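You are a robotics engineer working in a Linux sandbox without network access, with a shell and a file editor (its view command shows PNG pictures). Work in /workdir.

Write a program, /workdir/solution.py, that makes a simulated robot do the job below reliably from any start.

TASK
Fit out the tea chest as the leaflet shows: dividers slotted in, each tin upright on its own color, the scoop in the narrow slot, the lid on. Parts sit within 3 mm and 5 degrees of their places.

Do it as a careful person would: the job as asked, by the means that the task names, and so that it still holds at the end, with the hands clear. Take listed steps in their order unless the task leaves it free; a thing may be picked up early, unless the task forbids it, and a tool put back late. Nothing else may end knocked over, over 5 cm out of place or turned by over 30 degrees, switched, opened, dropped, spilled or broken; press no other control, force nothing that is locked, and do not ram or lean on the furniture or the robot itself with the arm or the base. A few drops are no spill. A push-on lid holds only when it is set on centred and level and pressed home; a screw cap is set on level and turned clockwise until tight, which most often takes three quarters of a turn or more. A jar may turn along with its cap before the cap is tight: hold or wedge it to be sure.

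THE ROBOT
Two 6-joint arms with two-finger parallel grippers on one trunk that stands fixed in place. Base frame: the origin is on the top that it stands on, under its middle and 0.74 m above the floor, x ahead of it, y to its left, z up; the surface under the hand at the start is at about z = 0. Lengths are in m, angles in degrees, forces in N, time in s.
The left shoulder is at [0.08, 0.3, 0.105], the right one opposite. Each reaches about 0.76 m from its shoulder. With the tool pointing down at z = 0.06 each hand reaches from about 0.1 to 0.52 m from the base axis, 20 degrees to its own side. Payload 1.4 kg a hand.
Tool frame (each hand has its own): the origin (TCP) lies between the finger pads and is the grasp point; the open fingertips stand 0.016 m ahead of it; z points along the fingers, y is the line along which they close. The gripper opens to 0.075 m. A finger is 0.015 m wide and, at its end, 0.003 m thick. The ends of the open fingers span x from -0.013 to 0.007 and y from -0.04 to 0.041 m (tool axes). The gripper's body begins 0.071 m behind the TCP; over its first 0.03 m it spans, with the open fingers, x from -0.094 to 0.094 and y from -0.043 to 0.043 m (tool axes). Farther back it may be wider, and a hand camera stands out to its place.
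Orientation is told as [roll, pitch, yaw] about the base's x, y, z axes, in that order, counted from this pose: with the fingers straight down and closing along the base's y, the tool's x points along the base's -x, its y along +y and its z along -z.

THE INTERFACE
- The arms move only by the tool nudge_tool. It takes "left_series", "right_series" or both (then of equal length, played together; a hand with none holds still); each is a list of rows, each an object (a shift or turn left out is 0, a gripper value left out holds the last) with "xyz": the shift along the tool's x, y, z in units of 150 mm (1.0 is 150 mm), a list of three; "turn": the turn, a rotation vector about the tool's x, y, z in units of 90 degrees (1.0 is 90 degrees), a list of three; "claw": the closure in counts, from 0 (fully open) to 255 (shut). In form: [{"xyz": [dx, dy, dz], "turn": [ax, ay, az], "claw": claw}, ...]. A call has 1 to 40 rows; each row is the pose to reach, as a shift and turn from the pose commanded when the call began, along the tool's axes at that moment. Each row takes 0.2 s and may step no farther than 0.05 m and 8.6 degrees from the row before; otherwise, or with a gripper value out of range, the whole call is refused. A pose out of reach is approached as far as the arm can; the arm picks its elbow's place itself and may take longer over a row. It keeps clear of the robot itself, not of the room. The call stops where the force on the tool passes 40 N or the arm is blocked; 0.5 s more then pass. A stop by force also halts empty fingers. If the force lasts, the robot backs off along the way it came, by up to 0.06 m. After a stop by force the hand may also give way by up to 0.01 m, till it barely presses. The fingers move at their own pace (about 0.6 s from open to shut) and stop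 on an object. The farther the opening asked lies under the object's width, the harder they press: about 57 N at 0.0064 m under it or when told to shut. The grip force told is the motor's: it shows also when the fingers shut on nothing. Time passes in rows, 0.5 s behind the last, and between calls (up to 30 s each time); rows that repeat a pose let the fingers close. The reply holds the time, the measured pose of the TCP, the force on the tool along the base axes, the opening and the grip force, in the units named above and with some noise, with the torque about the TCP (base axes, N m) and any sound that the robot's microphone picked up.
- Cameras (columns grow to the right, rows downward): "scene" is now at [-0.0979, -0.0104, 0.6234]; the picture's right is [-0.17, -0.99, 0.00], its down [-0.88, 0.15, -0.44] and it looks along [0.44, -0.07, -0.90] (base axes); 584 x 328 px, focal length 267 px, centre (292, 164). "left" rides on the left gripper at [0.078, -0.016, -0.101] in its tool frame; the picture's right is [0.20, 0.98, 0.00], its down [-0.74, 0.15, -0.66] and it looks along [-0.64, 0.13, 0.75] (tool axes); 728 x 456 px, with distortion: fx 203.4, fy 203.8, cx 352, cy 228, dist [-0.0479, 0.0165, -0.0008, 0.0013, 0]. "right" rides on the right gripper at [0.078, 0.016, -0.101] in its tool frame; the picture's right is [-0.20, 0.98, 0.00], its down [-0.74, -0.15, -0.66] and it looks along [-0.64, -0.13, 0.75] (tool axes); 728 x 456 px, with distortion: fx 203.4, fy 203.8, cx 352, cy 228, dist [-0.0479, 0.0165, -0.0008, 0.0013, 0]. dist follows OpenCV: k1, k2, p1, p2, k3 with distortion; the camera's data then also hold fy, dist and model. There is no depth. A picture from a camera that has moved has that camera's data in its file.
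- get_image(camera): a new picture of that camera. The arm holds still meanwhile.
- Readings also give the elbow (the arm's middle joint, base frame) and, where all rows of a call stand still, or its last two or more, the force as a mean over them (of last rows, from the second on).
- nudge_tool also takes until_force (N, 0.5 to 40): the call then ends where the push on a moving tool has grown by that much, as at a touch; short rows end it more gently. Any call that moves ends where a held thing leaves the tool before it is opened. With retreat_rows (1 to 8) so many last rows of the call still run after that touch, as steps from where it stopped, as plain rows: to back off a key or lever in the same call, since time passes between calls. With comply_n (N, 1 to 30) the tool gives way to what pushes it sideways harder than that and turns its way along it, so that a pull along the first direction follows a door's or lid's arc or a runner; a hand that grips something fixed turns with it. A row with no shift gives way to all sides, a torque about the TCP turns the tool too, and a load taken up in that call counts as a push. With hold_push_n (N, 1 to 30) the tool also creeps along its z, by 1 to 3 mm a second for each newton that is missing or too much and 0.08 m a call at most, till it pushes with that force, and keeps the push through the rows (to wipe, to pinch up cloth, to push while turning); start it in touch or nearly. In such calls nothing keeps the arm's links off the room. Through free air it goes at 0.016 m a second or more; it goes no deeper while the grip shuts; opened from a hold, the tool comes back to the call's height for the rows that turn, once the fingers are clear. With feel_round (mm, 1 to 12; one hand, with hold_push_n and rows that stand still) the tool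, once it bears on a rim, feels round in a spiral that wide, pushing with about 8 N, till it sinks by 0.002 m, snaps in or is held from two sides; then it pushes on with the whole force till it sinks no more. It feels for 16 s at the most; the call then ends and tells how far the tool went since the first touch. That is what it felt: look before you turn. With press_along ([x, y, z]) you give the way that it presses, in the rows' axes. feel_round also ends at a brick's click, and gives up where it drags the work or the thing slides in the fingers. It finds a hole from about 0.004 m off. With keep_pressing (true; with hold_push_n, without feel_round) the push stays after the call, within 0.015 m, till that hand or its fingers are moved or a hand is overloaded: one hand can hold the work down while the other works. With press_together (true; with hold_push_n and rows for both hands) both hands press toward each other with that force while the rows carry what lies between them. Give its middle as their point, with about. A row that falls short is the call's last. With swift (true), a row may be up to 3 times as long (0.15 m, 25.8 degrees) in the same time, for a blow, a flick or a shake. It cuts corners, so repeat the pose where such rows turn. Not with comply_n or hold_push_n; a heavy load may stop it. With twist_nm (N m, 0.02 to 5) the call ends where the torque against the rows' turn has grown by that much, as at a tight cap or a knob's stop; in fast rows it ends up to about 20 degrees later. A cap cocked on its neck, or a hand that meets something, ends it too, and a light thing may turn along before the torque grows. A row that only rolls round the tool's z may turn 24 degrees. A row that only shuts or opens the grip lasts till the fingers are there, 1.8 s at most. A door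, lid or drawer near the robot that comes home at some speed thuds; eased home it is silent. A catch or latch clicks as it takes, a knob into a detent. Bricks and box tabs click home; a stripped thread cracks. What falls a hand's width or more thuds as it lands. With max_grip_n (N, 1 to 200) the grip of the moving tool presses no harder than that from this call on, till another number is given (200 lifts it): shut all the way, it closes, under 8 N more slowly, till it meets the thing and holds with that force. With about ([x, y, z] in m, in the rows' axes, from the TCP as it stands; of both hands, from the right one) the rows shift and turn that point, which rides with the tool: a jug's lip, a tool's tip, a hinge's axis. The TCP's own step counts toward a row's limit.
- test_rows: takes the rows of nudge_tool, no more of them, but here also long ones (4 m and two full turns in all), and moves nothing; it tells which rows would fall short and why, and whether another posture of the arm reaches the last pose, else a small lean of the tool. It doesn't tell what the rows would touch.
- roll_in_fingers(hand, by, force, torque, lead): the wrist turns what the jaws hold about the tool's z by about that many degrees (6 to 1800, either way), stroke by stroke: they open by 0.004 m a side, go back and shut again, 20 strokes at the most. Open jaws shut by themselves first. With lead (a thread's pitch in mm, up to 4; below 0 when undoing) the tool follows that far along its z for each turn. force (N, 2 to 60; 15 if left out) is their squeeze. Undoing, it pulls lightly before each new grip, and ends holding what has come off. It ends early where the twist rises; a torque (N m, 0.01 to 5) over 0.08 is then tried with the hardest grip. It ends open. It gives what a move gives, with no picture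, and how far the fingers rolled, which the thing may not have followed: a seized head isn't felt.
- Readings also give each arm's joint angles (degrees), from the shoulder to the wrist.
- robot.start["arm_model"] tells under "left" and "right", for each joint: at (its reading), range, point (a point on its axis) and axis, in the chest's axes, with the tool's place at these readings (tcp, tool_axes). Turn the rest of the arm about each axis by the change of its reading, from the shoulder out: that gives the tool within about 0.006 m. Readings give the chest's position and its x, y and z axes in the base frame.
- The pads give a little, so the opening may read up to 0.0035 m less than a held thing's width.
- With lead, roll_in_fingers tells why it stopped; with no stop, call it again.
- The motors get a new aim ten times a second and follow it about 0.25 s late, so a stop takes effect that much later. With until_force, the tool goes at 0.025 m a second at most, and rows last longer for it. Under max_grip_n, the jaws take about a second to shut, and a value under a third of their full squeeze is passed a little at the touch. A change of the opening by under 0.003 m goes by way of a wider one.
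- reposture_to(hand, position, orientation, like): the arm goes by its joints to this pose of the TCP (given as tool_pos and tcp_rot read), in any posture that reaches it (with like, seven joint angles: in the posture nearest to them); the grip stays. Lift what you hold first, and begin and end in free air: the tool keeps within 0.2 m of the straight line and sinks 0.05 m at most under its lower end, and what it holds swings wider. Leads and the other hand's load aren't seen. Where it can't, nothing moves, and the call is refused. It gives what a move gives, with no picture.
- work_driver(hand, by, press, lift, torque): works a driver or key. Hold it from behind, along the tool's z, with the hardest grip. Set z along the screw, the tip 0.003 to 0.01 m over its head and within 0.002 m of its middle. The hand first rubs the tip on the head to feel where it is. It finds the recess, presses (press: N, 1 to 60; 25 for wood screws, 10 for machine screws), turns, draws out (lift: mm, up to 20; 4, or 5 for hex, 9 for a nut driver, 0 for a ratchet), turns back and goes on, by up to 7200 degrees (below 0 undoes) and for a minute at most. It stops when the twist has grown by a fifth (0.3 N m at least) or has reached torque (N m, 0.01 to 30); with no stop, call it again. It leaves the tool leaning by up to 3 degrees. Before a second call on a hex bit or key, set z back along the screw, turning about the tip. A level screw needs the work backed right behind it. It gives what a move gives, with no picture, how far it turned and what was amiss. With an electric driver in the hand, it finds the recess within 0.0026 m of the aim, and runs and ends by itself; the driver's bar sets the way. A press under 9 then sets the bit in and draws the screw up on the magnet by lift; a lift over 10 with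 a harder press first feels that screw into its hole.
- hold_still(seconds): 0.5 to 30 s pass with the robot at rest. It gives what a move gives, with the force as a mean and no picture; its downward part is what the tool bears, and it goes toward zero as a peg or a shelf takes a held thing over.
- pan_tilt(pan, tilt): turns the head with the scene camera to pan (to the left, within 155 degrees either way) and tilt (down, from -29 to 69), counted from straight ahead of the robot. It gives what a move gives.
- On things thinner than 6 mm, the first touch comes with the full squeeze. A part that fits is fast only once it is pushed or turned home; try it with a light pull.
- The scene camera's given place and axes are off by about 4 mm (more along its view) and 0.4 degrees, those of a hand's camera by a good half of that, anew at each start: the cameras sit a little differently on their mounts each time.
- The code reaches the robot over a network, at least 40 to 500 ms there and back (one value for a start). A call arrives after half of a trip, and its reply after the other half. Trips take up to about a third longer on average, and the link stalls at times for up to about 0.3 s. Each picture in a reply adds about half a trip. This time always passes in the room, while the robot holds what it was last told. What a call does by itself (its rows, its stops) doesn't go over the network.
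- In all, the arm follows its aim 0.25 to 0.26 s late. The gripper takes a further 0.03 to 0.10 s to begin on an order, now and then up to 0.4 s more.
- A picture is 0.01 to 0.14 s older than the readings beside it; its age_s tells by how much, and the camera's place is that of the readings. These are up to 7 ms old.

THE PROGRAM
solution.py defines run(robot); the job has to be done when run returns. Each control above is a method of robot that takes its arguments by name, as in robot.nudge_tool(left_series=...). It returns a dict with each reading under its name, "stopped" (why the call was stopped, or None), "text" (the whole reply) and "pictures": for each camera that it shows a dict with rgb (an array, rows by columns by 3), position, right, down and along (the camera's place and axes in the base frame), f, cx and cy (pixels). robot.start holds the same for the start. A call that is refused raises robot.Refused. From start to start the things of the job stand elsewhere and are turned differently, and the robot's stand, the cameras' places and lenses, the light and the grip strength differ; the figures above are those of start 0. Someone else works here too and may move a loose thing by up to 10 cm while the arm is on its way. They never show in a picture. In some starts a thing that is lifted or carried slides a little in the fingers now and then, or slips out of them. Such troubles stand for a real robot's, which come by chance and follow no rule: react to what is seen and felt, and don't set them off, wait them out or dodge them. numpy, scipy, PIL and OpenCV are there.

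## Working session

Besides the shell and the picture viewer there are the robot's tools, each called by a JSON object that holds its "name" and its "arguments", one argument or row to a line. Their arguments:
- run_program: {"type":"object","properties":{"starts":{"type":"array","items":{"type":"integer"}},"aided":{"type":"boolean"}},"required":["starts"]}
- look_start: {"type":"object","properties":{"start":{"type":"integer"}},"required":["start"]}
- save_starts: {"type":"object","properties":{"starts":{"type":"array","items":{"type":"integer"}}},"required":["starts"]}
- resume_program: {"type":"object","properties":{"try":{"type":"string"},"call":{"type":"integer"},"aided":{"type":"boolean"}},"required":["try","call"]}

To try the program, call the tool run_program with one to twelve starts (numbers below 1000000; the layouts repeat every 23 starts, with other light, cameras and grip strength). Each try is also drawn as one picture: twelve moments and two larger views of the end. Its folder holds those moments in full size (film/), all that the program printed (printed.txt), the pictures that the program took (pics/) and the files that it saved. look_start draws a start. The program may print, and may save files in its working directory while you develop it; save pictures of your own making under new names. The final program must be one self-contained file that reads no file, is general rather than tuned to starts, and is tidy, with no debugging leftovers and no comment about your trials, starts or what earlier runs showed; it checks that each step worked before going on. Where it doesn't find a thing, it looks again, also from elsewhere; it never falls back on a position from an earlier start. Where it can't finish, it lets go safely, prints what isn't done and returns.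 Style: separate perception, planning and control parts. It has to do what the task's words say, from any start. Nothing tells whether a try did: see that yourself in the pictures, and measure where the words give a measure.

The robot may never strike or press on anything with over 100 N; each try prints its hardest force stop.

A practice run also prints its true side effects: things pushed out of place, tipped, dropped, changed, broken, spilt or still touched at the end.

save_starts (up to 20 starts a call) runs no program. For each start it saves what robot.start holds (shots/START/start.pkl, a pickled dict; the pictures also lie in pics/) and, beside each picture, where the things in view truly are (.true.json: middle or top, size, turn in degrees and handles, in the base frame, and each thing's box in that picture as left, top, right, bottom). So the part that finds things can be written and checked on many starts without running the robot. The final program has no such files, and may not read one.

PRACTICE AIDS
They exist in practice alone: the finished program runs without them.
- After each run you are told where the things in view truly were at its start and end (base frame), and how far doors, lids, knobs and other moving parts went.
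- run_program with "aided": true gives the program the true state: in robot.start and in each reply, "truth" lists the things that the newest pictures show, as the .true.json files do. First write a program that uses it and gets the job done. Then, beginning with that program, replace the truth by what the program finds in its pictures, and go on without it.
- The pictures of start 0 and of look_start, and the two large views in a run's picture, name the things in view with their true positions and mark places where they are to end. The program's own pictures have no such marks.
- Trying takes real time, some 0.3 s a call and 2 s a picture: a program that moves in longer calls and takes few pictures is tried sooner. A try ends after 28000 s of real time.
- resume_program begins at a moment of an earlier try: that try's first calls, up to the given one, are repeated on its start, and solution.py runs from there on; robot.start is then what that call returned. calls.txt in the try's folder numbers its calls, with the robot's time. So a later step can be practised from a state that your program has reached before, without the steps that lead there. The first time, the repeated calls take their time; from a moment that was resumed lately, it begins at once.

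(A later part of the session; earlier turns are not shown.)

```bash
cd /workdir; ls; wc -l src/*.py; cat src/0_head.py src/1_parts.py src/1b_things.py
```

```text
dev
pics
runs
shots
solution.py
src
start0
view
   108 src/0_head.py
   328 src/1_parts.py
   219 src/1b_things.py
   258 src/2_perception.py
   293 src/2b_eyes.py
   288 src/3_planning.py
   342 src/4_control.py
   298 src/5_job.py
  2134 total
"""Fits out the tea chest: dividers, tins, scoop and lid, in the leaflet's order.

The scene camera finds the things roughly.  Every grasp and every fit is then steered by a hand
camera, which measures the part and the chest in the same picture, so that the errors of the
arm's readings drop out.  Poses are 4 x 4 matrices in the base frame; lengths are in metres.
"""
from collections import namedtuple
from functools import cached_property

import cv2
import numpy as np
from scipy.spatial.transform import Rotation

# ======================================================================================
# Geometry
# ======================================================================================

X, Y, Z = np.eye(3)
DEG = np.pi / 180
TOOL_DOWN = np.diag([-1.0, 1.0, -1.0])


def pose(rotation=None, position=None):
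    result = np.eye(4)
    if rotation is not None:
        result[:3, :3] = rotation
    if position is not None:
        result[:3, 3] = position
    return result


def turn(vector):
    """Rotation matrix of a rotation vector."""
    return Rotation.from_rotvec(vector).as_matrix()


def turn_of(frame):
    """Rotation vector of a pose."""
    return Rotation.from_matrix(frame[:3, :3]).as_rotvec()


def upright(x=0.0, y=0.0, z=0.0, yaw=0.0):
    c, s = np.cos(yaw), np.sin(yaw)
    return np.array([[c, -s, 0, x], [s, c, 0, y], [0, 0, 1, z], [0, 0, 0, 1.0]])


def yaw_of(frame):
    return np.arctan2(frame[1, 0], frame[0, 0])


def lean_of(frame):
    """Angle between a pose's z axis and the vertical."""
    return np.arccos(np.clip(frame[2, 2], -1, 1))


def inverse(frame):
    return pose(frame[:3, :3].T, -frame[:3, :3].T @ frame[:3, 3])


def carry(frame, points):
    """Points given in a frame, expressed in that frame's parent."""
    return np.asarray(points) @ frame[:3, :3].T + frame[:3, 3]


def shifted(frame, offset):
    return pose(frame[:3, :3], frame[:3, 3] + offset)


def blend(start, end, share):
    """The pose that lies a share of the way from start to end."""
    rotation = start[:3, :3] @ turn(share * turn_of(inverse(start) @ end))
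    return pose(rotation, start[:3, 3] + share * (end[:3, 3] - start[:3, 3]))


def gap_between(a, b):
    """Distance and angle between two poses."""
    return np.linalg.norm(a[:3, 3] - b[:3, 3]), np.linalg.norm(turn_of(inverse(a) @ b))


def stray(points, a, b):
    """How far apart sideways the points of a thing lie at two of its poses."""
    return np.linalg.norm((carry(a, points) - carry(b, points))[:, :2], axis=1).max()


def nearest_rotation(matrix):
    u, _, v = np.linalg.svd(matrix)
    return u @ v


def grid(xs, ys, zs):
    return np.stack(np.meshgrid(xs, ys, zs, indexing="ij"), -1).reshape(-1, 3).astype(float)


def circle(radius, z, count=48):
    angles = np.arange(count) * 2 * np.pi / count
    return np.stack([radius * np.cos(angles), radius * np.sin(angles), np.full(count, z)], 1)


def box(x0, x1, y0, y1, z0, z1):
    return np.sort([[x0, y0, z0], [x1, y1, z1]], 0)


def corners(solid):
    return grid(*solid.T)


def ramp(values, low, high):
    return np.clip((values - low) / (high - low), 0, 1)

# ======================================================================================
# What the things look like.  Each has its origin in the middle of its foot.
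# ======================================================================================

FLOOR, LEDGE, RIM = 0.008, 0.039, 0.046      # heights in the chest
PITCH, CELLS_Y, SLOT_Y = 0.057, 0.022, -0.0587
TIN_RADIUS, TIN_HEIGHT = 0.0235, 0.060
DIVIDER_HEIGHT, DIVIDER_HALF = 0.038, 0.0025
REST_PITCH, REST_TOP = 0.036, 0.008
LID_TOP, KNOB_TOP, KNOB_RADIUS = 0.0415, 0.064, 0.011
HANDLE_HALF, HANDLE_TOP, BOWL = 0.0065, 0.017, 0.019      # the scoop's bowl begins at that x

# The leaflet's cells, as (column, row), in the order of its steps.
CELLS = {"blue": (1, 1), "green": (0, 1), "red": (-1, 1),
         "black": (1, -1), "purple": (0, -1), "yellow": (-1, -1)}

# Mixes of red, green and blue (relative to the table) in which a thing stands out.  Those of the
# colours are zero or less for the table, for steel and for white.
PALE = np.array([1, 1, 1]) / 3
TINTS = {"red": np.array([0.9, -0.5, -0.4]), "green": np.array([-0.85, 1.0, -0.2]),
         "blue": np.array([-0.9, 0.0, 0.66]), "yellow": np.array([0.4, 0.4, -0.8]),
         "purple": np.array([0.2, -1.0, 0.68]), "black": -PALE,
         "scoop": np.array([1.0, 0.1, -1.1])}
IN_SHADOW = 0.6      # leniency for edges that a shadow can turn from light to dark


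def cell_centre(colour):
    column, row = CELLS[colour]
    return np.array([column * PITCH, CELLS_Y + row * PITCH / 2])


def line(start, end, side, tint=PALE, leniency=0.0, spacing=0.004):
    """Samples of a straight edge, one row each: place, direction, the side on which the tint is
    stronger, the tint, and how much any other change of colour counts as well."""
    start, end = np.array(start, float), np.array(end, float)
    length = np.linalg.norm(end - start)
    along = (end - start) / length
    count = int(length / spacing) + 1
    trim = min(0.0015, length / 3)
    steps = np.linspace(trim, length - trim, count) if count > 1 else np.array([length / 2])
    rest = np.tile(np.r_[along, side, tint, leniency], (count, 1))
    return np.hstack([start + steps[:, None] * along, rest])


def rectangle(x, y, z, half_x, half_y, tint=PALE, leniency=0.0):
    """A level outline whose inside has more of the tint."""
    return np.vstack(
        [line([x - half_x, y + s * half_y, z], [x + half_x, y + s * half_y, z], -s * Y, tint, leniency)
         for s in (-1, 1)] +
        [line([x + s * half_x, y - half_y, z], [x + s * half_x, y + half_y, z], -s * X, tint, leniency)
         for s in (-1, 1)])


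def loop(points, tint, side=None, spacing=0.003):
    """A level, closed curve that has more of the tint inside, or on the given side."""
    points = np.vstack([points, points[:1]])
    ends = np.r_[0, np.cumsum(np.linalg.norm(np.diff(points, axis=0), axis=1))]
    marks = np.linspace(0, ends[-1], round(ends[-1] / spacing), endpoint=False)
    places = np.column_stack([np.interp(marks, ends, column) for column in points.T])
    along = np.roll(places, -1, 0) - np.roll(places, 1, 0)
    along /= np.linalg.norm(along, axis=1, keepdims=True)
    sides = np.cross(Z, along) if side is None else np.tile(side, (len(places), 1))
    return np.hstack([places, along, sides, np.tile(np.r_[tint, 0], (len(places), 1))])


def oval(x0, x1, half_y, z, corner):
    """Points round a level rectangle with round corners."""
    rim = carry(upright(yaw=np.pi / 32), circle(corner, z, 32))
    rim[:, 0] += np.where(rim[:, 0] > 0, x1 - corner, x0 + corner)
    rim[:, 1] += np.where(rim[:, 1] > 0, half_y - corner, corner - half_y)
    return rim


def rounded_block(x0, x1, half_y, height, corner, bevels):
    """Points on a block with round corners and softened lower and upper edges."""
    rims = []
    for angle in np.linspace(0, np.pi / 2, 4):
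        for bevel, face, way in zip(bevels, (0, height), (1, -1)):
            inset, rise = bevel * (1 - np.sin(angle)), bevel * (1 - np.cos(angle))
            rims.append(oval(x0 + inset, x1 - inset, half_y - inset, face + way * rise, corner - inset))
    return np.vstack(rims)


class Shape:
    """A thing's look: fixed edges, rounded lumps (points, tint) whose outlines depend on the
    view, and the boxes that hide its edges."""

    def __init__(self, edges=(), lumps=(), solids=()):
        self.edges = np.vstack([np.zeros((0, 13)), *edges])
        self.lumps = list(lumps)
        self.solids = np.array(solids).reshape(-1, 2, 3)

    def moved(self, frame):
        """The same shape set into another by a pose that turns it by quarter turns only."""
        edges = self.edges.copy()
        edges[:, :3] = carry(frame, edges[:, :3])
        edges[:, 3:6] = edges[:, 3:6] @ frame[:3, :3].T
        edges[:, 6:9] = edges[:, 6:9] @ frame[:3, :3].T
        return Shape([edges], [(carry(frame, points), tint) for points, tint in self.lumps],
                     [np.sort(carry(frame, solid), 0) for solid in self.solids])

    def __add__(self, other):
        return Shape([self.edges, other.edges], self.lumps + other.lumps,
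                     [*self.solids, *other.solids])


def chest_shape(filled=()):
    """The chest; the patches of the filled cells are covered."""
    inner, back, front, groove = 0.0832, 0.0767, -0.0327, 0.003
    lip_x, lip_y, slot_half = 0.0899, 0.0834, 0.018
    top = RIM - 0.0004
    edges = [rectangle(0, 0, top, lip_x, lip_y),
             rectangle(0, 0, LEDGE, 0.095, 0.0885, -PALE),
             rectangle(0, 0, 0, 0.095, 0.0885, -PALE),
             rectangle(0, SLOT_Y, top, inner, slot_half, -PALE)]
    for colour in CELLS:
        if colour not in filled:
            edges += [rectangle(*cell_centre(colour), FLOOR, 0.0222, 0.0222),
                      rectangle(*cell_centre(colour), FLOOR, 0.0195, 0.0195, -PALE)]
    walls = [(s * X, s * inner * X, Y, [front, CELLS_Y, back]) for s in (-1, 1)]
    walls += [(s * Y, y * Y, X, [-inner, -PITCH / 2, PITCH / 2, inner])
              for s, y in ((1, back), (-1, front))]
    for out, face, along, stops in walls:
        for i, (a, b) in enumerate(zip(stops, stops[1:])):
            a, b = a + groove * (i > 0), b - groove * (i < len(stops) - 2)
            edges.append(line(face + a * along + top * Z, face + b * along + top * Z, out))
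        for stop in stops[1:-1]:
            for s in (-1, 1):
                mouth = face + (stop + s * groove) * along + top * Z
                edges += [line(mouth, mouth + 0.004 * out, s * along),
                          line(mouth, mouth - 0.033 * Z, s * along)]
    solids = [box(-0.095, 0.095, -0.0885, 0.0885, 0, FLOOR),
              box(-lip_x, lip_x, back, lip_y, 0, top),
              box(-lip_x, lip_x, SLOT_Y + slot_half, front, 0, top),
              box(-lip_x, lip_x, -lip_y, SLOT_Y - slot_half, 0, top)]
    for s in (-1, 1):
        solids += [box(s * inner, s * lip_x, -lip_y, lip_y, 0, top),
                   box(s * lip_x, s * 0.095, -0.0885, 0.0885, 0, LEDGE),
                   box(-0.095, 0.095, s * lip_y, s * 0.0885, 0, LEDGE)]
    return Shape(edges, solids=solids)


def divider_shape(half_length, top_notches=(), bottom_notches=()):
    """On top, a darker strip of end grain shows at each end and beside each notch."""
    half, top, notch, grain = DIVIDER_HALF, DIVIDER_HEIGHT, 0.0029, 0.00125

    def pieces(notches):
        stops = [-half_length] + [x + s * notch for x in notches for s in (-1, 1)] + [half_length]
        return list(zip(stops[::2], stops[1::2]))

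    def across(x, side):
        return line([x, -half, top], [x, half, top], side * X, PALE, IN_SHADOW, 0.002)

    edges, solids = [], [box(-half_length, half_length, -half, half, top / 2 - 0.001, top / 2 + 0.001)]
    for a, b in pieces(top_notches):
        edges += [line([a, s * half, top], [b, s * half, top], -s * Y, PALE, IN_SHADOW, 0.002) for s in (-1, 1)]
        edges += [across(x + s * inset, s) for x, s in ((a, 1), (b, -1)) for inset in (0, grain)]
        solids.append(box(a, b, -half, half, top / 2, top))
    for a, b in pieces(bottom_notches):
        edges += [line([a, s * half, 0], [b, s * half, 0], Z, leniency=1) for s in (-1, 1)]
        solids.append(box(a, b, -half, half, 0, top / 2))
    for x in bottom_notches:
        edges += [across(x + s * (notch + inset), s * side) for s in (-1, 1) for inset, side in ((0, -1), (grain, 1))]
    return Shape(edges, solids=solids)


def rest_shape():
    edges = [rectangle(0, 0, z, 0.055, 0.05, -PALE, IN_SHADOW) for z in (0.001, REST_TOP - 0.001)]
    return Shape(edges, solids=[box(-0.055, 0.055, -0.05, 0.05, 0, REST_TOP - 0.001)])


def tin_shape(colour):
    """The colour shows on top, and between the steel of the cap and that of the foot."""
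    rings = [(0.0219, TIN_HEIGHT, None), (0.0234, 0.0445, -Z), (0.0233, 0.0048, Z)]
    core = [box(-x, x, -y, y, 0, TIN_HEIGHT - 0.001) for x, y, _ in circle(TIN_RADIUS + 0.0002, 0, 32)[1:8]]
    return Shape([loop(circle(radius, z, 96), TINTS[colour], side) for radius, z, side in rings], solids=core)


def scoop_shape():
    tint = TINTS["scoop"]
    handle = rounded_block(-0.075, BOWL + 0.004, HANDLE_HALF, HANDLE_TOP, 0.0035, (0.003, 0.0007))
    bowl = rounded_block(BOWL, 0.075, 0.015, 0.018, 0.0125, (0.0085, 0.0003))
    return Shape([loop(oval(BOWL + 0.0026, 0.0726, 0.0125, 0.0184, 0.011), -PALE)], [(handle, tint), (bowl, tint)])


def lid_shape():
    edges = [rectangle(0, 0, LID_TOP, 0.0713, 0.0648),
             rectangle(0, 0, 0.04, 0.095, 0.0885, leniency=1),
             rectangle(0, 0, 0, 0.095, 0.0885, -PALE)]
    return Shape(edges, solids=[box(-0.095, 0.095, -0.0885, 0.0885, 0, 0.04)])


# A pattern lists likenesses, each with a weight and the spots where it is expected.


def frame_spots(half_x, half_y, z, count=9):
    xs, ys = np.linspace(-half_x, half_x, count), np.linspace(-half_y, half_y, count)
    return np.vstack([grid(xs, [-half_y, half_y], [z]), grid([-half_x, half_x], ys[1:-1], [z])])


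def chest_pattern(filled=()):
    pattern = [("bright", 0.6, frame_spots(0.087, 0.081, RIM)),
               ("bright", 0.2, grid(np.linspace(-0.07, 0.07, 8), [-0.0367], [RIM])),
               ("bright", -0.6, frame_spots(0.094, 0.088, LEDGE + 0.002)),
               ("bright", -0.2, grid(np.linspace(-0.07, 0.07, 8), [SLOT_Y], [RIM]))]
    for colour in CELLS:
        spots = circle(0.016, FLOOR + TIN_HEIGHT * (colour in filled), 8)
        pattern.append((colour, 0.17, spots + np.r_[cell_centre(colour), 0]))
    return pattern


def divider_pattern(rows, foot):
    """Dividers that stand side by side at a height, each given by its half length and its y."""
    top = foot + DIVIDER_HEIGHT
    tops = np.vstack([grid(np.arange(0.004 - half, half, 0.009), [y], [top]) for half, y in rows])
    ends = np.vstack([grid([-half - 0.014, -half - 0.007, half + 0.007, half + 0.014], [y], [top])
                      for half, y in rows])
    return [("bright", 1.3, tops), ("bright", -1.0, np.vstack([tops + 0.008 * Y, tops - 0.008 * Y])),
            ("bright", -0.3, ends), ("maple", 0.2, tops)]


def rest_pattern(rows):
    plate = grid(np.linspace(-0.048, 0.048, 6), [-0.046, -0.018, 0.018, 0.046], [REST_TOP])
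    if rows:
        return divider_pattern(rows, REST_TOP) + [("walnut", 0.3, plate)]
    return [("walnut", 1.0, plate), ("walnut", -1.0, frame_spots(0.064, 0.059, REST_TOP))]


def tin_pattern(colour):
    """A tin's top: a white label between two segments of its colour."""
    label = grid(np.linspace(-0.013, 0.013, 5), [-0.002, 0.002], [TIN_HEIGHT])
    segments = np.vstack([grid([-0.009, 0, 0.009], [-0.014, 0.014], [TIN_HEIGHT]),
                          grid([0], [-0.018, 0.018], [TIN_HEIGHT])])
    contrast = {"black": 0.7, "yellow": 0.1}.get(colour, 0.3)
    return [("bright", contrast, label), ("bright", -contrast, segments), (colour, 1.1 - contrast, segments),
            (colour, -0.3, label), (colour, -0.4, circle(0.03, TIN_HEIGHT, 12))]


def scoop_pattern():
    handle, bowl = np.arange(-0.07, 0.012, 0.008), np.arange(0.028, 0.07, 0.008)
    flanks = grid(handle, [-0.015, 0.015], [0.008])
    around = np.vstack([grid(bowl, [-0.025, 0.025], [0.008]), grid([-0.085, 0.085], [-0.004, 0, 0.004], [0.008])])
    return [("warm", 0.9, grid(handle, [-0.002, 0.002], [0.012])), ("warm", -0.9, flanks),
            ("warm", 0.55, grid(bowl, [-0.011, 0, 0.011], [0.012])), ("warm", -0.55, around),
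            ("table", 0.25, grid(handle, [-0.025, 0.025], [0]))]


def lid_pattern():
    inlay, border = frame_spots(0.066, 0.0595, LID_TOP), frame_spots(0.077, 0.0705, LID_TOP)
    return [("bright", 0.6, inlay), ("bright", -0.6, border), ("maple", 0.2, inlay), ("walnut", 0.3, border),
            ("walnut", 0.2, frame_spots(0.089, 0.0825, 0.04))]


def leaflet_pattern():
    def on_sheet(ys, zs):
        spots = grid([0], ys, zs)
        return spots + 0.5 * spots[:, 2:] * X

    across, up = np.linspace(-0.18, 0.18, 12), np.linspace(0.02, 0.16, 6)
    return [("white", 0.4, on_sheet(across, [0.012])), ("white", -0.4, grid([-0.012], across, [0])),
            ("white", 0.6, on_sheet([-0.2, -0.19, 0.19, 0.2], up)),
            ("white", -0.6, on_sheet([-0.232, -0.222, 0.222, 0.232], up))]


# A finger's section at several depths along the tool: (z, thickness, least x, greatest x).
FINGER = [(0.016, 0.003, -0.008, 0.007), (-0.010, 0.0078, -0.027, 0.008),
          (-0.050, 0.024, -0.062, 0.009), (-0.072, 0.025, -0.094, 0.009)]
HAND_BODY = box(-0.094, 0.012, -0.047, 0.047, -0.105, -0.065)
HAND_MOTOR = box(-0.078, -0.010, -0.034, 0.034, -0.20, -0.105)
HAND_CAMERA = box(0.062, 0.100, -0.036, 0.036, -0.125, -0.088)


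def finger_pieces(opening):
    """The corner points of the convex pieces of both fingers, in the tool frame."""
    pieces = []
    for side in (-1, 1):
        sections = [grid([x0, x1], [side * opening / 2, side * (opening / 2 + thick)], [z])
                    for z, thick, x0, x1 in FINGER]
        pieces += [np.vstack(pair) for pair in zip(sections, sections[1:])]
    return pieces


def finger_shape(side):
    """The outline of the open fingers as the camera of that hand sees it."""
    lines = [([-0.0432, 0.0376, -0.046], [-0.0076, 0.0376, 0.016], Y),
             ([-0.0424, -0.0374, -0.0362], [-0.0069, -0.0374, 0.012], -Y),
             ([-0.002, 0.0277, -0.0706], [-0.002, 0.0013, -0.0706], -Z)]
    for s in (-1, 1):
        lines += [([0.007, s * 0.0424, -0.009], [0.007, s * 0.0604, -0.053], -s * Y),
                  ([0.007, s * 0.04, 0.0098], [0.007, s * 0.04285, -0.006], -s * Y)]
    mirror = np.array([1, -side, 1])
    return Shape([line(mirror * a, mirror * b, mirror * dark, -PALE, spacing=0.002) for a, b, dark in lines])


def finger_points(opening):
    depths = [0.016, 0.012, 0.008, 0.004, 0, -0.005, -0.01, -0.016, -0.023, -0.031, -0.04, -0.05, -0.06]
    table = np.array(FINGER[::-1])
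    points = []
    for z in depths:
        thick, x0, x1 = (np.interp(z, table[:, 0], column) for column in table.T[1:])
        ys = np.outer([-1, 1], [opening / 2, opening / 2 + thick]).ravel()
        points.append(grid(np.linspace(x0, x1, 4), ys, [z]))
    return np.vstack(points)


def hull_points(solid, spacing):
    """Points on the faces of a box."""
    points = grid(*[np.linspace(a, b, int(np.ceil((b - a) / spacing)) + 1) for a, b in solid.T])
    return points[np.isclose(points[:, None], solid).any((1, 2))]


HAND_POINTS = np.vstack([hull_points(solid, 0.04) for solid in (HAND_BODY, HAND_MOTOR, HAND_CAMERA)])
ARM_RADIUS = 0.035


def block(solid, rounding=0.0):
    """A box with rounded upright edges, as middle, half sizes and that radius."""
    return np.r_[solid.mean(0), np.ptp(solid, axis=0) / 2, rounding]


def post(radius, z0, z1):
    return block(box(-radius, radius, -radius, radius, z0, z1), radius)


TRUNK = [(upright(), np.array([post(0.025, 0, 0.7), post(0.045, 0, 0.05)]))] + [
    (upright(0.06, y), np.array([post(0.042, 0, 0.14), block(box(-0.036, 0.036, -0.1, 0.1, -0.01, 0.004))]))
    for y in (-0.3, 0.3)]

# ======================================================================================
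# The things of the job
# ======================================================================================


class Thing:
    """Something on the table.  What stands in it (parts with their seats) moves along with it.

    A search for its pattern tries the given yaws.  From one score on the thing is likely to be there,
    and from another, to which its edges add, it is sure to be.  A fit of its shape in a new place
    needs enough support, and is checked against its lookalike poses.
    """

    yaws, likely, sure, errors = np.radians(range(0, 360, 4)), 0.85, 1.27, (0.0005, 0.3 * DEG)
    turns, lookalikes, enough = (0,), [], 0.55
    name = shape = pattern = blocks = None

    def __init__(self):
        self.pose = None
        self.contents = {}
        self.measured = None      # where a hand's camera last found it
        self.refuted = []      # places where it was sought in vain since then

    @property
    def top(self):
        return (self.blocks[:, 2] + self.blocks[:, 5]).max()

    def move_to(self, frame):
        self.pose = frame
        for part, seat in self.contents.items():
            part.pose = None if frame is None else frame @ seat
            part.measured = part.measured if frame is None else part.pose

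    def alike(self, frame):
        """Of the poses that look like the given one, the one turned most like the thing's."""
        return max((frame @ upright(yaw=yaw) for yaw in self.turns), key=lambda f: f[:3, 0] @ self.pose[:3, 0])

    def bodies(self, frame):
        """Points on each of the thing's blocks."""
        return [carry(frame, row[:3] + (np.vstack([circle(row[6], z, 12) for z in (-row[5], 0, row[5])]) if row[6]
                                        else hull_points(np.array([-row[3:6], row[3:6]]), 0.02)))
                for row in self.blocks]

    def outline(self, frame):
        return np.vstack(self.bodies(frame))


class Chest(Thing):
    name, errors = "chest", (0.0006, 0.25 * DEG, 0.0006, 0.15 * DEG)
    blocks = np.array([block(solid) for solid in chest_shape().solids])

    @property
    def filled(self):
        return [part.colour for part in self.contents if isinstance(part, Tin)]

    @property
    def shape(self):
        return sum((part.shape.moved(seat) for part, seat in self.contents.items() if isinstance(part, Divider)),
                   chest_shape(self.filled))

    @property
    def walls(self):
        """The boxes that hide what goes into it."""
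        tins = [part.shape.moved(part.seat).solids for part in self.contents if isinstance(part, Tin)]
        return np.vstack([self.shape.solids, *tins])

    @property
    def pattern(self):
        return chest_pattern(self.filled)

    @property
    def sure(self):
        return 1.2 - 0.03 * len(self.filled)


class Rest(Thing):
    name, yaws, errors = "divider rest", np.radians(range(0, 360, 2)), (0.001, 0.5 * DEG)
    sure, enough = 1.2, 0.5
    blocks = np.array([block(box(-0.055, 0.055, -0.05, 0.05, 0, REST_TOP))]
                      + [block(box(s * 0.032, s * 0.05, -0.045, 0.045, 0, 0.02)) for s in (-1, 1)])

    @property
    def shape(self):
        return sum((part.shape.moved(seat) for part, seat in self.contents.items()), rest_shape())

    @property
    def lookalikes(self):
        """It looks much the same when turned about the middle of what stands in it."""
        rows = [seat[1, 3] for seat in self.contents.values()]
        return [upright(0, min(rows) + max(rows), 0, np.pi)] if rows else []

    @property
    def pattern(self):
        return rest_pattern([(part.half_length, seat[1, 3]) for part, seat in self.contents.items()])


class Leaflet(Thing):
    name, yaws, pattern = "leaflet", np.radians(range(-12, 13, 3)), leaflet_pattern()
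    blocks = np.array([block(box(0.5 * z, 0.19, -0.21, 0.21, z, z + 0.03)) for z in np.arange(0, 0.26, 0.03)])


class Part(Thing):
    """A thing that goes into the chest, where it sinks by its depth into its seat.

    It looks the same after each of its turns.  The fingers come to it with the given opening and
    find it that wide.  Play is how well it must be lined up to go in.
    Give is how far it may slide in the fingers (shifts and turns in the tool's axes), and trust
    the weight of each new look at it there.  Leeway is how far it may lie from its seat (in its
    own axes), and tolerance how far it is left lying.
    """

    turns, depth, rise, relay_cost = (0, np.pi), RIM - FLOOR, 0.045, 2.5
    jitter, trust, tolerance = 0.8, 0.0, 0.002
    give = np.array([0.004, 0.00005, 0.004, 0.05 * DEG, 5 * DEG, 0.05 * DEG])
    leeway = np.array([0.002, 0.002, 0.0002, 0.2 * DEG, 0.2 * DEG, 2 * DEG])
    seat = width = opening = play = None

    def is_home(self, error):
        """Whether the part is near enough to its seat, given its pose counted from there."""
        distance, angle = gap_between(error, upright())
        return distance < self.tolerance and angle < 3 * DEG

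    def set_grips(self, x, z, yaws, tilts):
        """Tool poses with their costs.  The middle of the fingers' last 16 mm is at (x, 0, z);
        the hand's camera is toward the yaw, and the hand leans that way by the tilt."""
        self.grips = np.array([upright(x, 0, z, yaw * DEG) @ pose(turn(tilt * DEG * Y) @ np.diag([1.0, -1, -1]))
                               @ pose(position=-0.008 * Z) for yaw in yaws for tilt in tilts])
        self.grip_costs = [(tilt / (24 if tilt > 0 else 16)) ** 2 for _ in yaws for tilt in tilts]


class Divider(Part):
    width, opening, play = 2 * DIVIDER_HALF, 0.028, 0.002
    jitter, tolerance, relay_cost = 0.3, 0.0025, 12
    leeway = np.array([0.002, 0.001, 0.0001, DEG, 0.05 * DEG, DEG])

    def __init__(self, name, half_length, grip_x, seat, **notches):
        super().__init__()
        self.name, self.half_length, self.seat = name, half_length, seat
        self.shape, self.pattern = divider_shape(half_length, **notches), divider_pattern([(half_length, 0)], 0)
        self.blocks = np.array([block(box(-half_length, half_length, -DIVIDER_HALF, DIVIDER_HALF,
                                          0, DIVIDER_HEIGHT))])
        self.set_grips(grip_x, DIVIDER_HEIGHT - 0.016, [0], range(-24, 37, 6))


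class Tin(Part):
    width, opening, play, trust = 2 * TIN_RADIUS, 0.068, 0.0013, 0.5
    turns, yaws, errors = tuple(np.radians(range(0, 360, 15))), np.radians(range(0, 180, 15)), (0.001, DEG)
    blocks = np.array([post(TIN_RADIUS, 0, TIN_HEIGHT)])
    upper_part = np.vstack([circle(TIN_RADIUS, z, 16) for z in (0.035, TIN_HEIGHT)])

    def __init__(self, colour):
        super().__init__()
        self.name, self.colour, self.seat = colour + " tin", colour, upright(*cell_centre(colour), FLOOR)
        self.shape, self.pattern = tin_shape(colour), tin_pattern(colour)
        self.sure = {"black": 1.27, "yellow": 1.2}.get(colour, 1.1)
        self.set_grips(0, TIN_HEIGHT - 0.009, [0], range(-12, 49, 6))


class Scoop(Part):
    name, shape, pattern, likely = "scoop", scoop_shape(), scoop_pattern(), 0.91
    width, opening, play = 2 * HANDLE_HALF, 0.036, 0.002
    turns, seat, errors, rise = (0,), upright(0, SLOT_Y, FLOOR), (0.002, 3 * DEG), 0.072
    blocks = np.array([block(box(-0.075, BOWL, -HANDLE_HALF, HANDLE_HALF, 0, HANDLE_TOP)),
                       block(box(BOWL, 0.075, -0.015, 0.015, 0, 0.018))])

    def __init__(self):
        super().__init__()
        self.set_grips(0, 0.0155, [0, 180], range(-12, 31, 6))


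class Lid(Part):
    name, shape, pattern, likely, sure = "lid", lid_shape(), lid_pattern(), 0.95, 1.4
    width, opening = 2 * KNOB_RADIUS, 0.05
    yaws, seat, depth = np.radians(range(0, 180, 4)), upright(0, 0, LEDGE), FLOOR + TIN_HEIGHT - LEDGE
    lookalikes, relay_cost = [upright(yaw=np.pi / 2)], 6
    give = np.array([0.003, 0.001, 0.003, 2 * DEG, 3 * DEG, 3 * DEG])
    blocks = np.array([block(box(-0.095, 0.095, -0.0885, 0.0885, 0, LID_TOP)), post(KNOB_RADIUS, LID_TOP, KNOB_TOP)])

    def __init__(self):
        super().__init__()
        self.set_grips(0, KNOB_TOP - 0.009, range(0, 180, 30), range(-8, 33, 8))

    def is_home(self, error):
        """A lid that lies level and below the top of the lip is held in place by it."""
        return error[2, 3] < 0.0025 and lean_of(error) < 1.3 * DEG and np.hypot(*error[:2, 3]) < 0.005


class Workplace:
    """All things, as far as their places are known."""

    def __init__(self):
        self.chest, self.rest, self.leaflets = Chest(), Rest(), []
        self.dividers = [Divider("long divider", 0.086, 0, upright(0, CELLS_Y, FLOOR),
                                 top_notches=(-PITCH / 2, PITCH / 2))]
        self.dividers += [Divider(f"{order} short divider", 0.0575, -0.02,
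                                  upright(s * PITCH / 2, CELLS_Y, FLOOR, np.pi / 2), bottom_notches=(0,))
                          for order, s in (("first", -1), ("second", 1))]
        self.rest.contents = {part: upright(0, (1 - i) * REST_PITCH, REST_TOP)
                              for i, part in enumerate(self.dividers)}
        self.tins = [Tin(colour) for colour in CELLS]
        self.scoop, self.lid = Scoop(), Lid()
        self.parts = self.dividers + self.tins + [self.scoop, self.lid]

    def others(self, skip=None):
        """The things whose places are known."""
        return [thing for thing in (self.chest, self.rest, *self.leaflets, *self.parts)
                if thing is not skip and thing.pose is not None]

    def obstacles(self, skip=None):
        """Things count where they are known to be, or else where they were measured last."""
        things = (self.chest, self.rest, *self.leaflets, *self.parts)
        places = [(thing.measured if thing.pose is None else thing.pose, thing.blocks)
                  for thing in things if thing is not skip]
        return [(frame, blocks) for frame, blocks in places if frame is not None]

    def holder(self, part):
        """The chest or the rest that a part stands in, else the part itself."""
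        return next((thing for thing in (self.chest, self.rest) if part in thing.contents), part)
```

```bash
cd /workdir; cat src/2_perception.py
```

```text
# ======================================================================================
# Perception
# ======================================================================================

Fit = namedtuple("Fit", "pose support points")


class View:
    """A picture with its camera.  Its colours are counted relative to the table's."""

    TABLE = grid(np.arange(0.0, 0.52, 0.008), np.arange(-0.6, 0.6, 0.008), [0.0])

    def __init__(self, picture):
        axes = np.array([picture["right"], picture["down"], picture["along"]], float).T
        self.pose = pose(nearest_rotation(axes), picture["position"])
        self.focal = np.array([picture["f"], picture.get("fy", picture["f"])], float)
        self.centre = np.array([picture["cx"], picture["cy"]], float)
        self.distortion = picture.get("dist", [0.0] * 5)
        self.rgb = cv2.GaussianBlur(np.asarray(picture["rgb"], np.float32), (0, 0), 0.6)
        self.size = np.array(self.rgb.shape[1::-1])
        self.blocked = np.zeros(self.rgb.shape[:2], np.uint8)
        self._maps = {}

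    def rays(self, points):
        """Undistorted picture coordinates of points, and their depths."""
        local = carry(inverse(self.pose), points)
        return local[..., :2] / np.maximum(local[..., 2:], 1e-3), local[..., 2]

    def pixels(self, points):
        flat = np.clip(self.rays(points)[0], -4, 4)
        x, y = flat[..., 0], flat[..., 1]
        k1, k2, p1, p2, k3 = self.distortion
        r2 = x * x + y * y
        gain = 1 + r2 * (k1 + r2 * (k2 + r2 * k3))
        bent = np.stack([x * gain + 2 * p1 * x * y + p2 * (r2 + 2 * x * x),
                         y * gain + p1 * (r2 + 2 * y * y) + 2 * p2 * x * y], -1)
        return bent * self.focal + self.centre

    def shows(self, points, blocked=None):
        """Which points lie in the picture and aren't behind something that was marked."""
        pixels = np.rint(self.pixels(points)).astype(int)
        inside = ((pixels >= 3) & (pixels < self.size - 3)).all(-1) & (self.rays(points)[1] > 0.02)
        pixels = np.clip(pixels, 0, self.size - 1)
        blocked = self.blocked if blocked is None else blocked
        return inside & (blocked[pixels[..., 1], pixels[..., 0]] == 0)

    def apart(self, shape, a, b):
        """By how many pixels a shape's edges differ between two poses, on average."""
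        points = np.vstack([shape.edges, lump_outlines(self, shape, a)])[:, :3]
        points = points[self.shows(carry(a, points))]
        gaps = np.linalg.norm(self.pixels(carry(a, points)) - self.pixels(carry(b, points)), axis=1)
        return gaps.mean() if len(gaps) else 0.0

    def covered(self, bodies, margin=2):
        """The blocked pixels, together with those near the outlines of convex bodies."""
        blocked = self.blocked.copy()
        for points in bodies:
            points = points[self.rays(points)[1] > 0.005]
            if len(points) < 3:
                continue
            hull = points[cv2.convexHull(self.rays(points)[0].astype(np.float32), returnPoints=False)[:, 0]]
            shares = np.linspace(0, 1, 6, endpoint=False)[:, None]
            rim = hull[:, None] + shares * (np.roll(hull, -1, 0) - hull)[:, None]
            outline = np.clip(self.pixels(rim.reshape(-1, 3)), -4000, 4000).round().astype(np.int32)
            cv2.fillPoly(blocked, [outline], 1)
            cv2.polylines(blocked, [outline], True, 1, 2 * margin + 1)
        return blocked

    def block_hand(self, tool, opening, margin=4):
        pieces = finger_pieces(opening) + [corners(HAND_BODY), corners(HAND_MOTOR)]
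        self.blocked = self.covered([carry(tool, piece) for piece in pieces], margin)

    @cached_property
    def relative(self):
        spots = np.rint(self.pixels(self.TABLE[self.shows(self.TABLE)])).astype(int)
        colours = self.rgb[spots[:, 1], spots[:, 0]] if len(spots) > 50 else self.rgb.reshape(-1, 3)
        return (self.rgb + 8) / (np.median(colours, 0).astype(np.float32) + 8)

    def likeness(self, name):
        """A picture of how much each pixel looks like a colour or a material."""
        if not self._maps:
            logs = np.log(self.relative)
            a, b, light = logs[..., 0] - logs[..., 1], logs[..., 2] - logs[..., 1], logs.mean(2)
            neutral = ramp(a, 0.06, -0.01) * ramp(a, -0.32, -0.22) * ramp(b, -0.02, 0.06) * ramp(b, 0.42, 0.3)
            self._maps = {
                "red": ramp(a, 0.25, 0.5) * ramp(b, 0.45, 0.3),
                "green": ramp(a, -0.2, -0.4) * ramp(b, 0.12, -0.02),
                "blue": ramp(b - a, 0.45, 0.75) * ramp(a, 0.0, -0.15) * ramp(b, 0.1, 0.25),
                "yellow": ramp(b, -0.3, -0.55) * ramp(a, 0.25, 0.15) * ramp(a, -0.25, -0.15),
                "purple": ramp(b, 0.28, 0.5) * ramp(a, -0.02, 0.1),
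                "black": neutral * ramp(light, -0.2, -0.45),
                "bright": ramp(light, -0.6, 0.4),
                "white": neutral * ramp(light, -0.2, 0.1),
                "warm": ramp(a - b, -0.15, 0.45) * ramp(a, 0.45, 0.3) * ramp(a, -0.3, -0.15),
                "walnut": ramp(a, 0.03, 0.12) * ramp(light, -0.15, -0.4) * ramp(a, 0.55, 0.4),
                "maple": ramp(light, -0.1, 0.25) * ramp(b, 0.05, -0.03) * ramp(b, -0.35, -0.25)
                * ramp(a, 0.14, 0.08) * ramp(a, -0.14, -0.08),
                "table": ramp(np.hypot(a, b), 0.16, 0.08) * ramp(light, -0.6, -0.35),
            }
        return self._maps[name]


def hidden_by(solids, points, eye, slack=0.0004):
    """Which points are hidden from the eye by boxes."""
    if not len(solids) or not len(points):
        return np.zeros(len(points), bool)
    way = eye - points
    way = np.where(np.abs(way) < 1e-9, 1e-9, way)[:, None]
    a = (solids[:, 0] + slack - points[:, None]) / way
    b = (solids[:, 1] - slack - points[:, None]) / way
    enter, leave = np.minimum(a, b).max(2), np.maximum(a, b).min(2)
    return ((leave > np.maximum(enter, 0)) & (enter < 1)).any(1)


def lump_outlines(view, shape, frame, spacing=0.003):
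    """Edge samples along the outer outline of a shape's lumps, in the shape's frame."""
    hulls = []
    for points, _ in shape.lumps:
        flat = view.rays(carry(frame, points))[0].astype(np.float32)
        order = cv2.convexHull(flat, returnPoints=False)[:, 0]
        hulls.append((points[order], flat[order]))
    found = [np.zeros((0, 13))]
    for i, (points, tint) in enumerate(shape.lumps):
        if tint is None:
            continue
        rim = np.vstack([hulls[i][0], hulls[i][0][:1]])
        lengths = np.linalg.norm(np.diff(rim, axis=0), axis=1)
        ends = np.cumsum(lengths)
        marks = np.arange(spacing / 2, ends[-1], spacing)
        piece = np.searchsorted(ends, marks)
        along = (rim[piece + 1] - rim[piece]) / lengths[piece, None]
        places = rim[piece + 1] - (ends[piece] - marks)[:, None] * along
        keep = np.ones(len(places), bool)
        flat = view.rays(carry(frame, places))[0]
        for other, (_, outline) in enumerate(hulls):
            if other != i:
                keep &= [cv2.pointPolygonTest(outline, (float(x), float(y)), True) < -0.008 for x, y in flat]
        found.append(np.hstack([places, along, points.mean(0) - places,
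                                np.tile(np.r_[tint, 0], (len(places), 1))])[keep])
    return np.vstack(found)


def match_edges(view, edges, frame, radius):
    """Looks across each edge sample for the edge in the picture.  Gives the pixel found, the
    edge's normal there, and its contrast as it would be in full light."""
    places = carry(frame, edges[:, :3])
    here = view.pixels(places)
    tangent = view.pixels(places + 1e-4 * edges[:, 3:6] @ frame[:3, :3].T) - here
    length = np.linalg.norm(tangent, axis=1, keepdims=True)
    tangent /= length + 1e-12
    normal = tangent[:, ::-1] * [-1, 1]
    side = view.pixels(places + 1e-4 * edges[:, 6:9] @ frame[:3, :3].T) - here
    normal *= np.where((side * normal).sum(1) < 0, -1, 1)[:, None]

    steps = np.arange(-radius - 1, radius + 1.01, 0.5)
    colours = 0
    for offset in (-1, 0, 1):
        spots = ((here + offset * tangent)[:, None] + steps[:, None] * normal[:, None]).astype(np.float32)
        colours = colours + cv2.remap(view.relative, spots, None, cv2.INTER_CUBIC) / 3
    profile = np.einsum("nsc,nc->ns", colours, edges[:, 9:12])
    tinted = np.where(edges[:, 9:12].max(1, keepdims=True) > 0, np.maximum(profile, 0), profile)
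    change = edges[:, 12:] * np.sqrt(np.square(colours[:, 2:] - colours[:, :-2]).mean(2))
    slope, steps = np.maximum(tinted[:, 2:] - tinted[:, :-2], change), steps[1:-1]
    peak = (slope[:, 1:-1] >= slope[:, :-2]) & (slope[:, 1:-1] > slope[:, 2:])
    merit = np.sqrt(slope[:, 1:-1]) * np.exp(-0.5 * (steps[1:-1] / radius) ** 2)
    best, rows = np.argmax(merit * peak, 1) + 1, np.arange(len(edges))
    contrast = slope[rows, best] * peak[rows, best - 1]

    # The tint tells which edge it is; the whole of its rise tells where that edge lies.
    slope = np.maximum(profile[:, 2:] - profile[:, :-2], change)
    for _ in range(3):
        best = np.clip(best + np.argmax([slope[rows, best + i] for i in (-1, 0, 1)], 0) - 1, 1, len(steps) - 2)
    a, b, c = slope[rows, best - 1], slope[rows, best], slope[rows, best + 1]
    offsets = steps[best] + 0.25 * np.clip((a - c) / np.minimum(a - 2 * b + c, -1e-9), -1, 1)
    light = 0.2 + 0.8 * ramp(colours[rows, best + 1].mean(1), 0, 1)
    return here + offsets[:, None] * normal, normal, contrast / light


def fit_shape(view, shape, guess, spread, radii=(6, 4, 2.5, 1.5, 1.5), pivot=None, start=None,
              blocked=None, walls=None):
    """Moves a shape till its edges lie on those in the picture.

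    spread holds how far it may be from the guess (three shifts, three turns, in the axes of the
    pivot); start is the first such offset to try; walls, a pose with boxes, may hide edges.
    The support of the result is the share of the visible edges that were found in place, with
    those that run along each of the shape's axes counting alike.
    """
    pivot = guess if pivot is None else pivot
    stiffness = np.diag(1 / np.square(spread))
    offset = np.zeros(6) if start is None else np.array(start, float)
    link, eye = inverse(pivot) @ guess, view.pose[:3, 3]

    def placed():
        return pivot @ pose(turn(offset[3:]), offset[:3]) @ link

    for radius in radii:
        frame = placed()
        edges = shape.edges[~hidden_by(shape.solids, shape.edges[:, :3], carry(inverse(frame), eye))]
        edges = np.vstack([edges, lump_outlines(view, shape, frame)])
        places = carry(frame, edges[:, :3])
        seen = view.shows(places, blocked)
        if walls is not None:
            back = inverse(walls[0])
            seen &= ~hidden_by(walls[1], carry(back, places), carry(back, eye))
        if seen.sum() < 12:
            return Fit(guess, 0.0, 0)
        edges, places = edges[seen], places[seen]
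        found, normal, contrast = match_edges(view, edges, frame, radius)
        trust = ramp(contrast, 0.015, 0.1)
        here = view.pixels(places)
        pull = np.stack([((view.pixels(places + 1e-5 * axis) - here) * normal).sum(1) / 1e-5
                         for axis in pivot[:3, :3].T], 1)
        arms = carry(inverse(pivot), places) - offset[:3]
        jacobian = np.hstack([pull, np.cross(arms, pull)])
        misfit = ((here - found) * normal).sum(1)
        for scale in (0.8, 0.5, 0.35, 0.35):
            weight = trust / (1 + (misfit / (scale * radius)) ** 2) ** 2 / (0.3 * radius) ** 2
            change = -np.linalg.solve(jacobian.T @ (jacobian * weight[:, None]) + stiffness,
                                      jacobian.T @ (weight * misfit) + stiffness @ offset)
            offset += change
            misfit += jacobian @ change
    agreeing = (np.abs(misfit) < 0.7) & (contrast > 0.03)
    runs = np.abs(edges[:, 3:6]).argmax(1)
    return Fit(placed(), np.average(agreeing, weights=np.minimum(1, 30 / np.bincount(runs)[runs])), agreeing.sum())


def scan(view, pattern, area, step, yaws, count=3, blocked=None, taken=()):
    """Slides a pattern over an area of the table (least and greatest x and y).  A pattern lists
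    likenesses, each with a weight and the spots where it's expected.  Gives the best scores
    with their poses, away from the places that are taken by obstacles."""
    pad = int(max(np.hypot(*points.T[:2]).max() for _, _, points in pattern) / step) + 2
    xs, ys = (np.arange(low - pad * step, high + (pad + 0.5) * step, step) for low, high in area)
    sights, layers = {}, []
    for name, weight, points in pattern:
        levels = np.round(points[:, 2] / 0.002) * 0.002
        for z in np.unique(levels):
            if z not in sights:
                plane = grid(xs, ys, [z]).reshape(len(xs), len(ys), 3)
                sights[z] = view.pixels(plane).astype(np.float32), view.shows(plane, blocked)
            layer = np.where(sights[z][1], cv2.remap(view.likeness(name), sights[z][0], None, cv2.INTER_LINEAR),
                             np.float32(0.3))
            layers.append((layer * np.float32(weight / len(points)), points[levels == z]))
    rows, columns = len(xs) - 2 * pad, len(ys) - 2 * pad
    scores = np.zeros((len(yaws), rows, columns), np.float32)
    for score, yaw in zip(scores, yaws):
        for layer, points in layers:
            for i, j in np.rint(carry(upright(yaw=yaw), points)[:, :2] / step).astype(int) + pad:
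                score += layer[i:i + rows, j:j + columns]
    room = distance_to(taken, grid(xs[pad:-pad], ys[pad:-pad], [0.004])).reshape(rows, columns)
    scores[:, room < 0.012] = -np.inf
    peaks, near = [], int(0.012 / step) + 1
    for _ in range(count):
        k, i, j = np.unravel_index(scores.argmax(), scores.shape)
        peaks.append((float(scores[k, i, j]), upright(xs[i + pad], ys[j + pad], 0, yaws[k])))
        alike = np.cos(np.asarray(yaws) - yaws[k]) > np.cos(25 * DEG)
        scores[alike, max(i - near, 0):i + near, max(j - near, 0):j + near] = -np.inf
    return peaks
```

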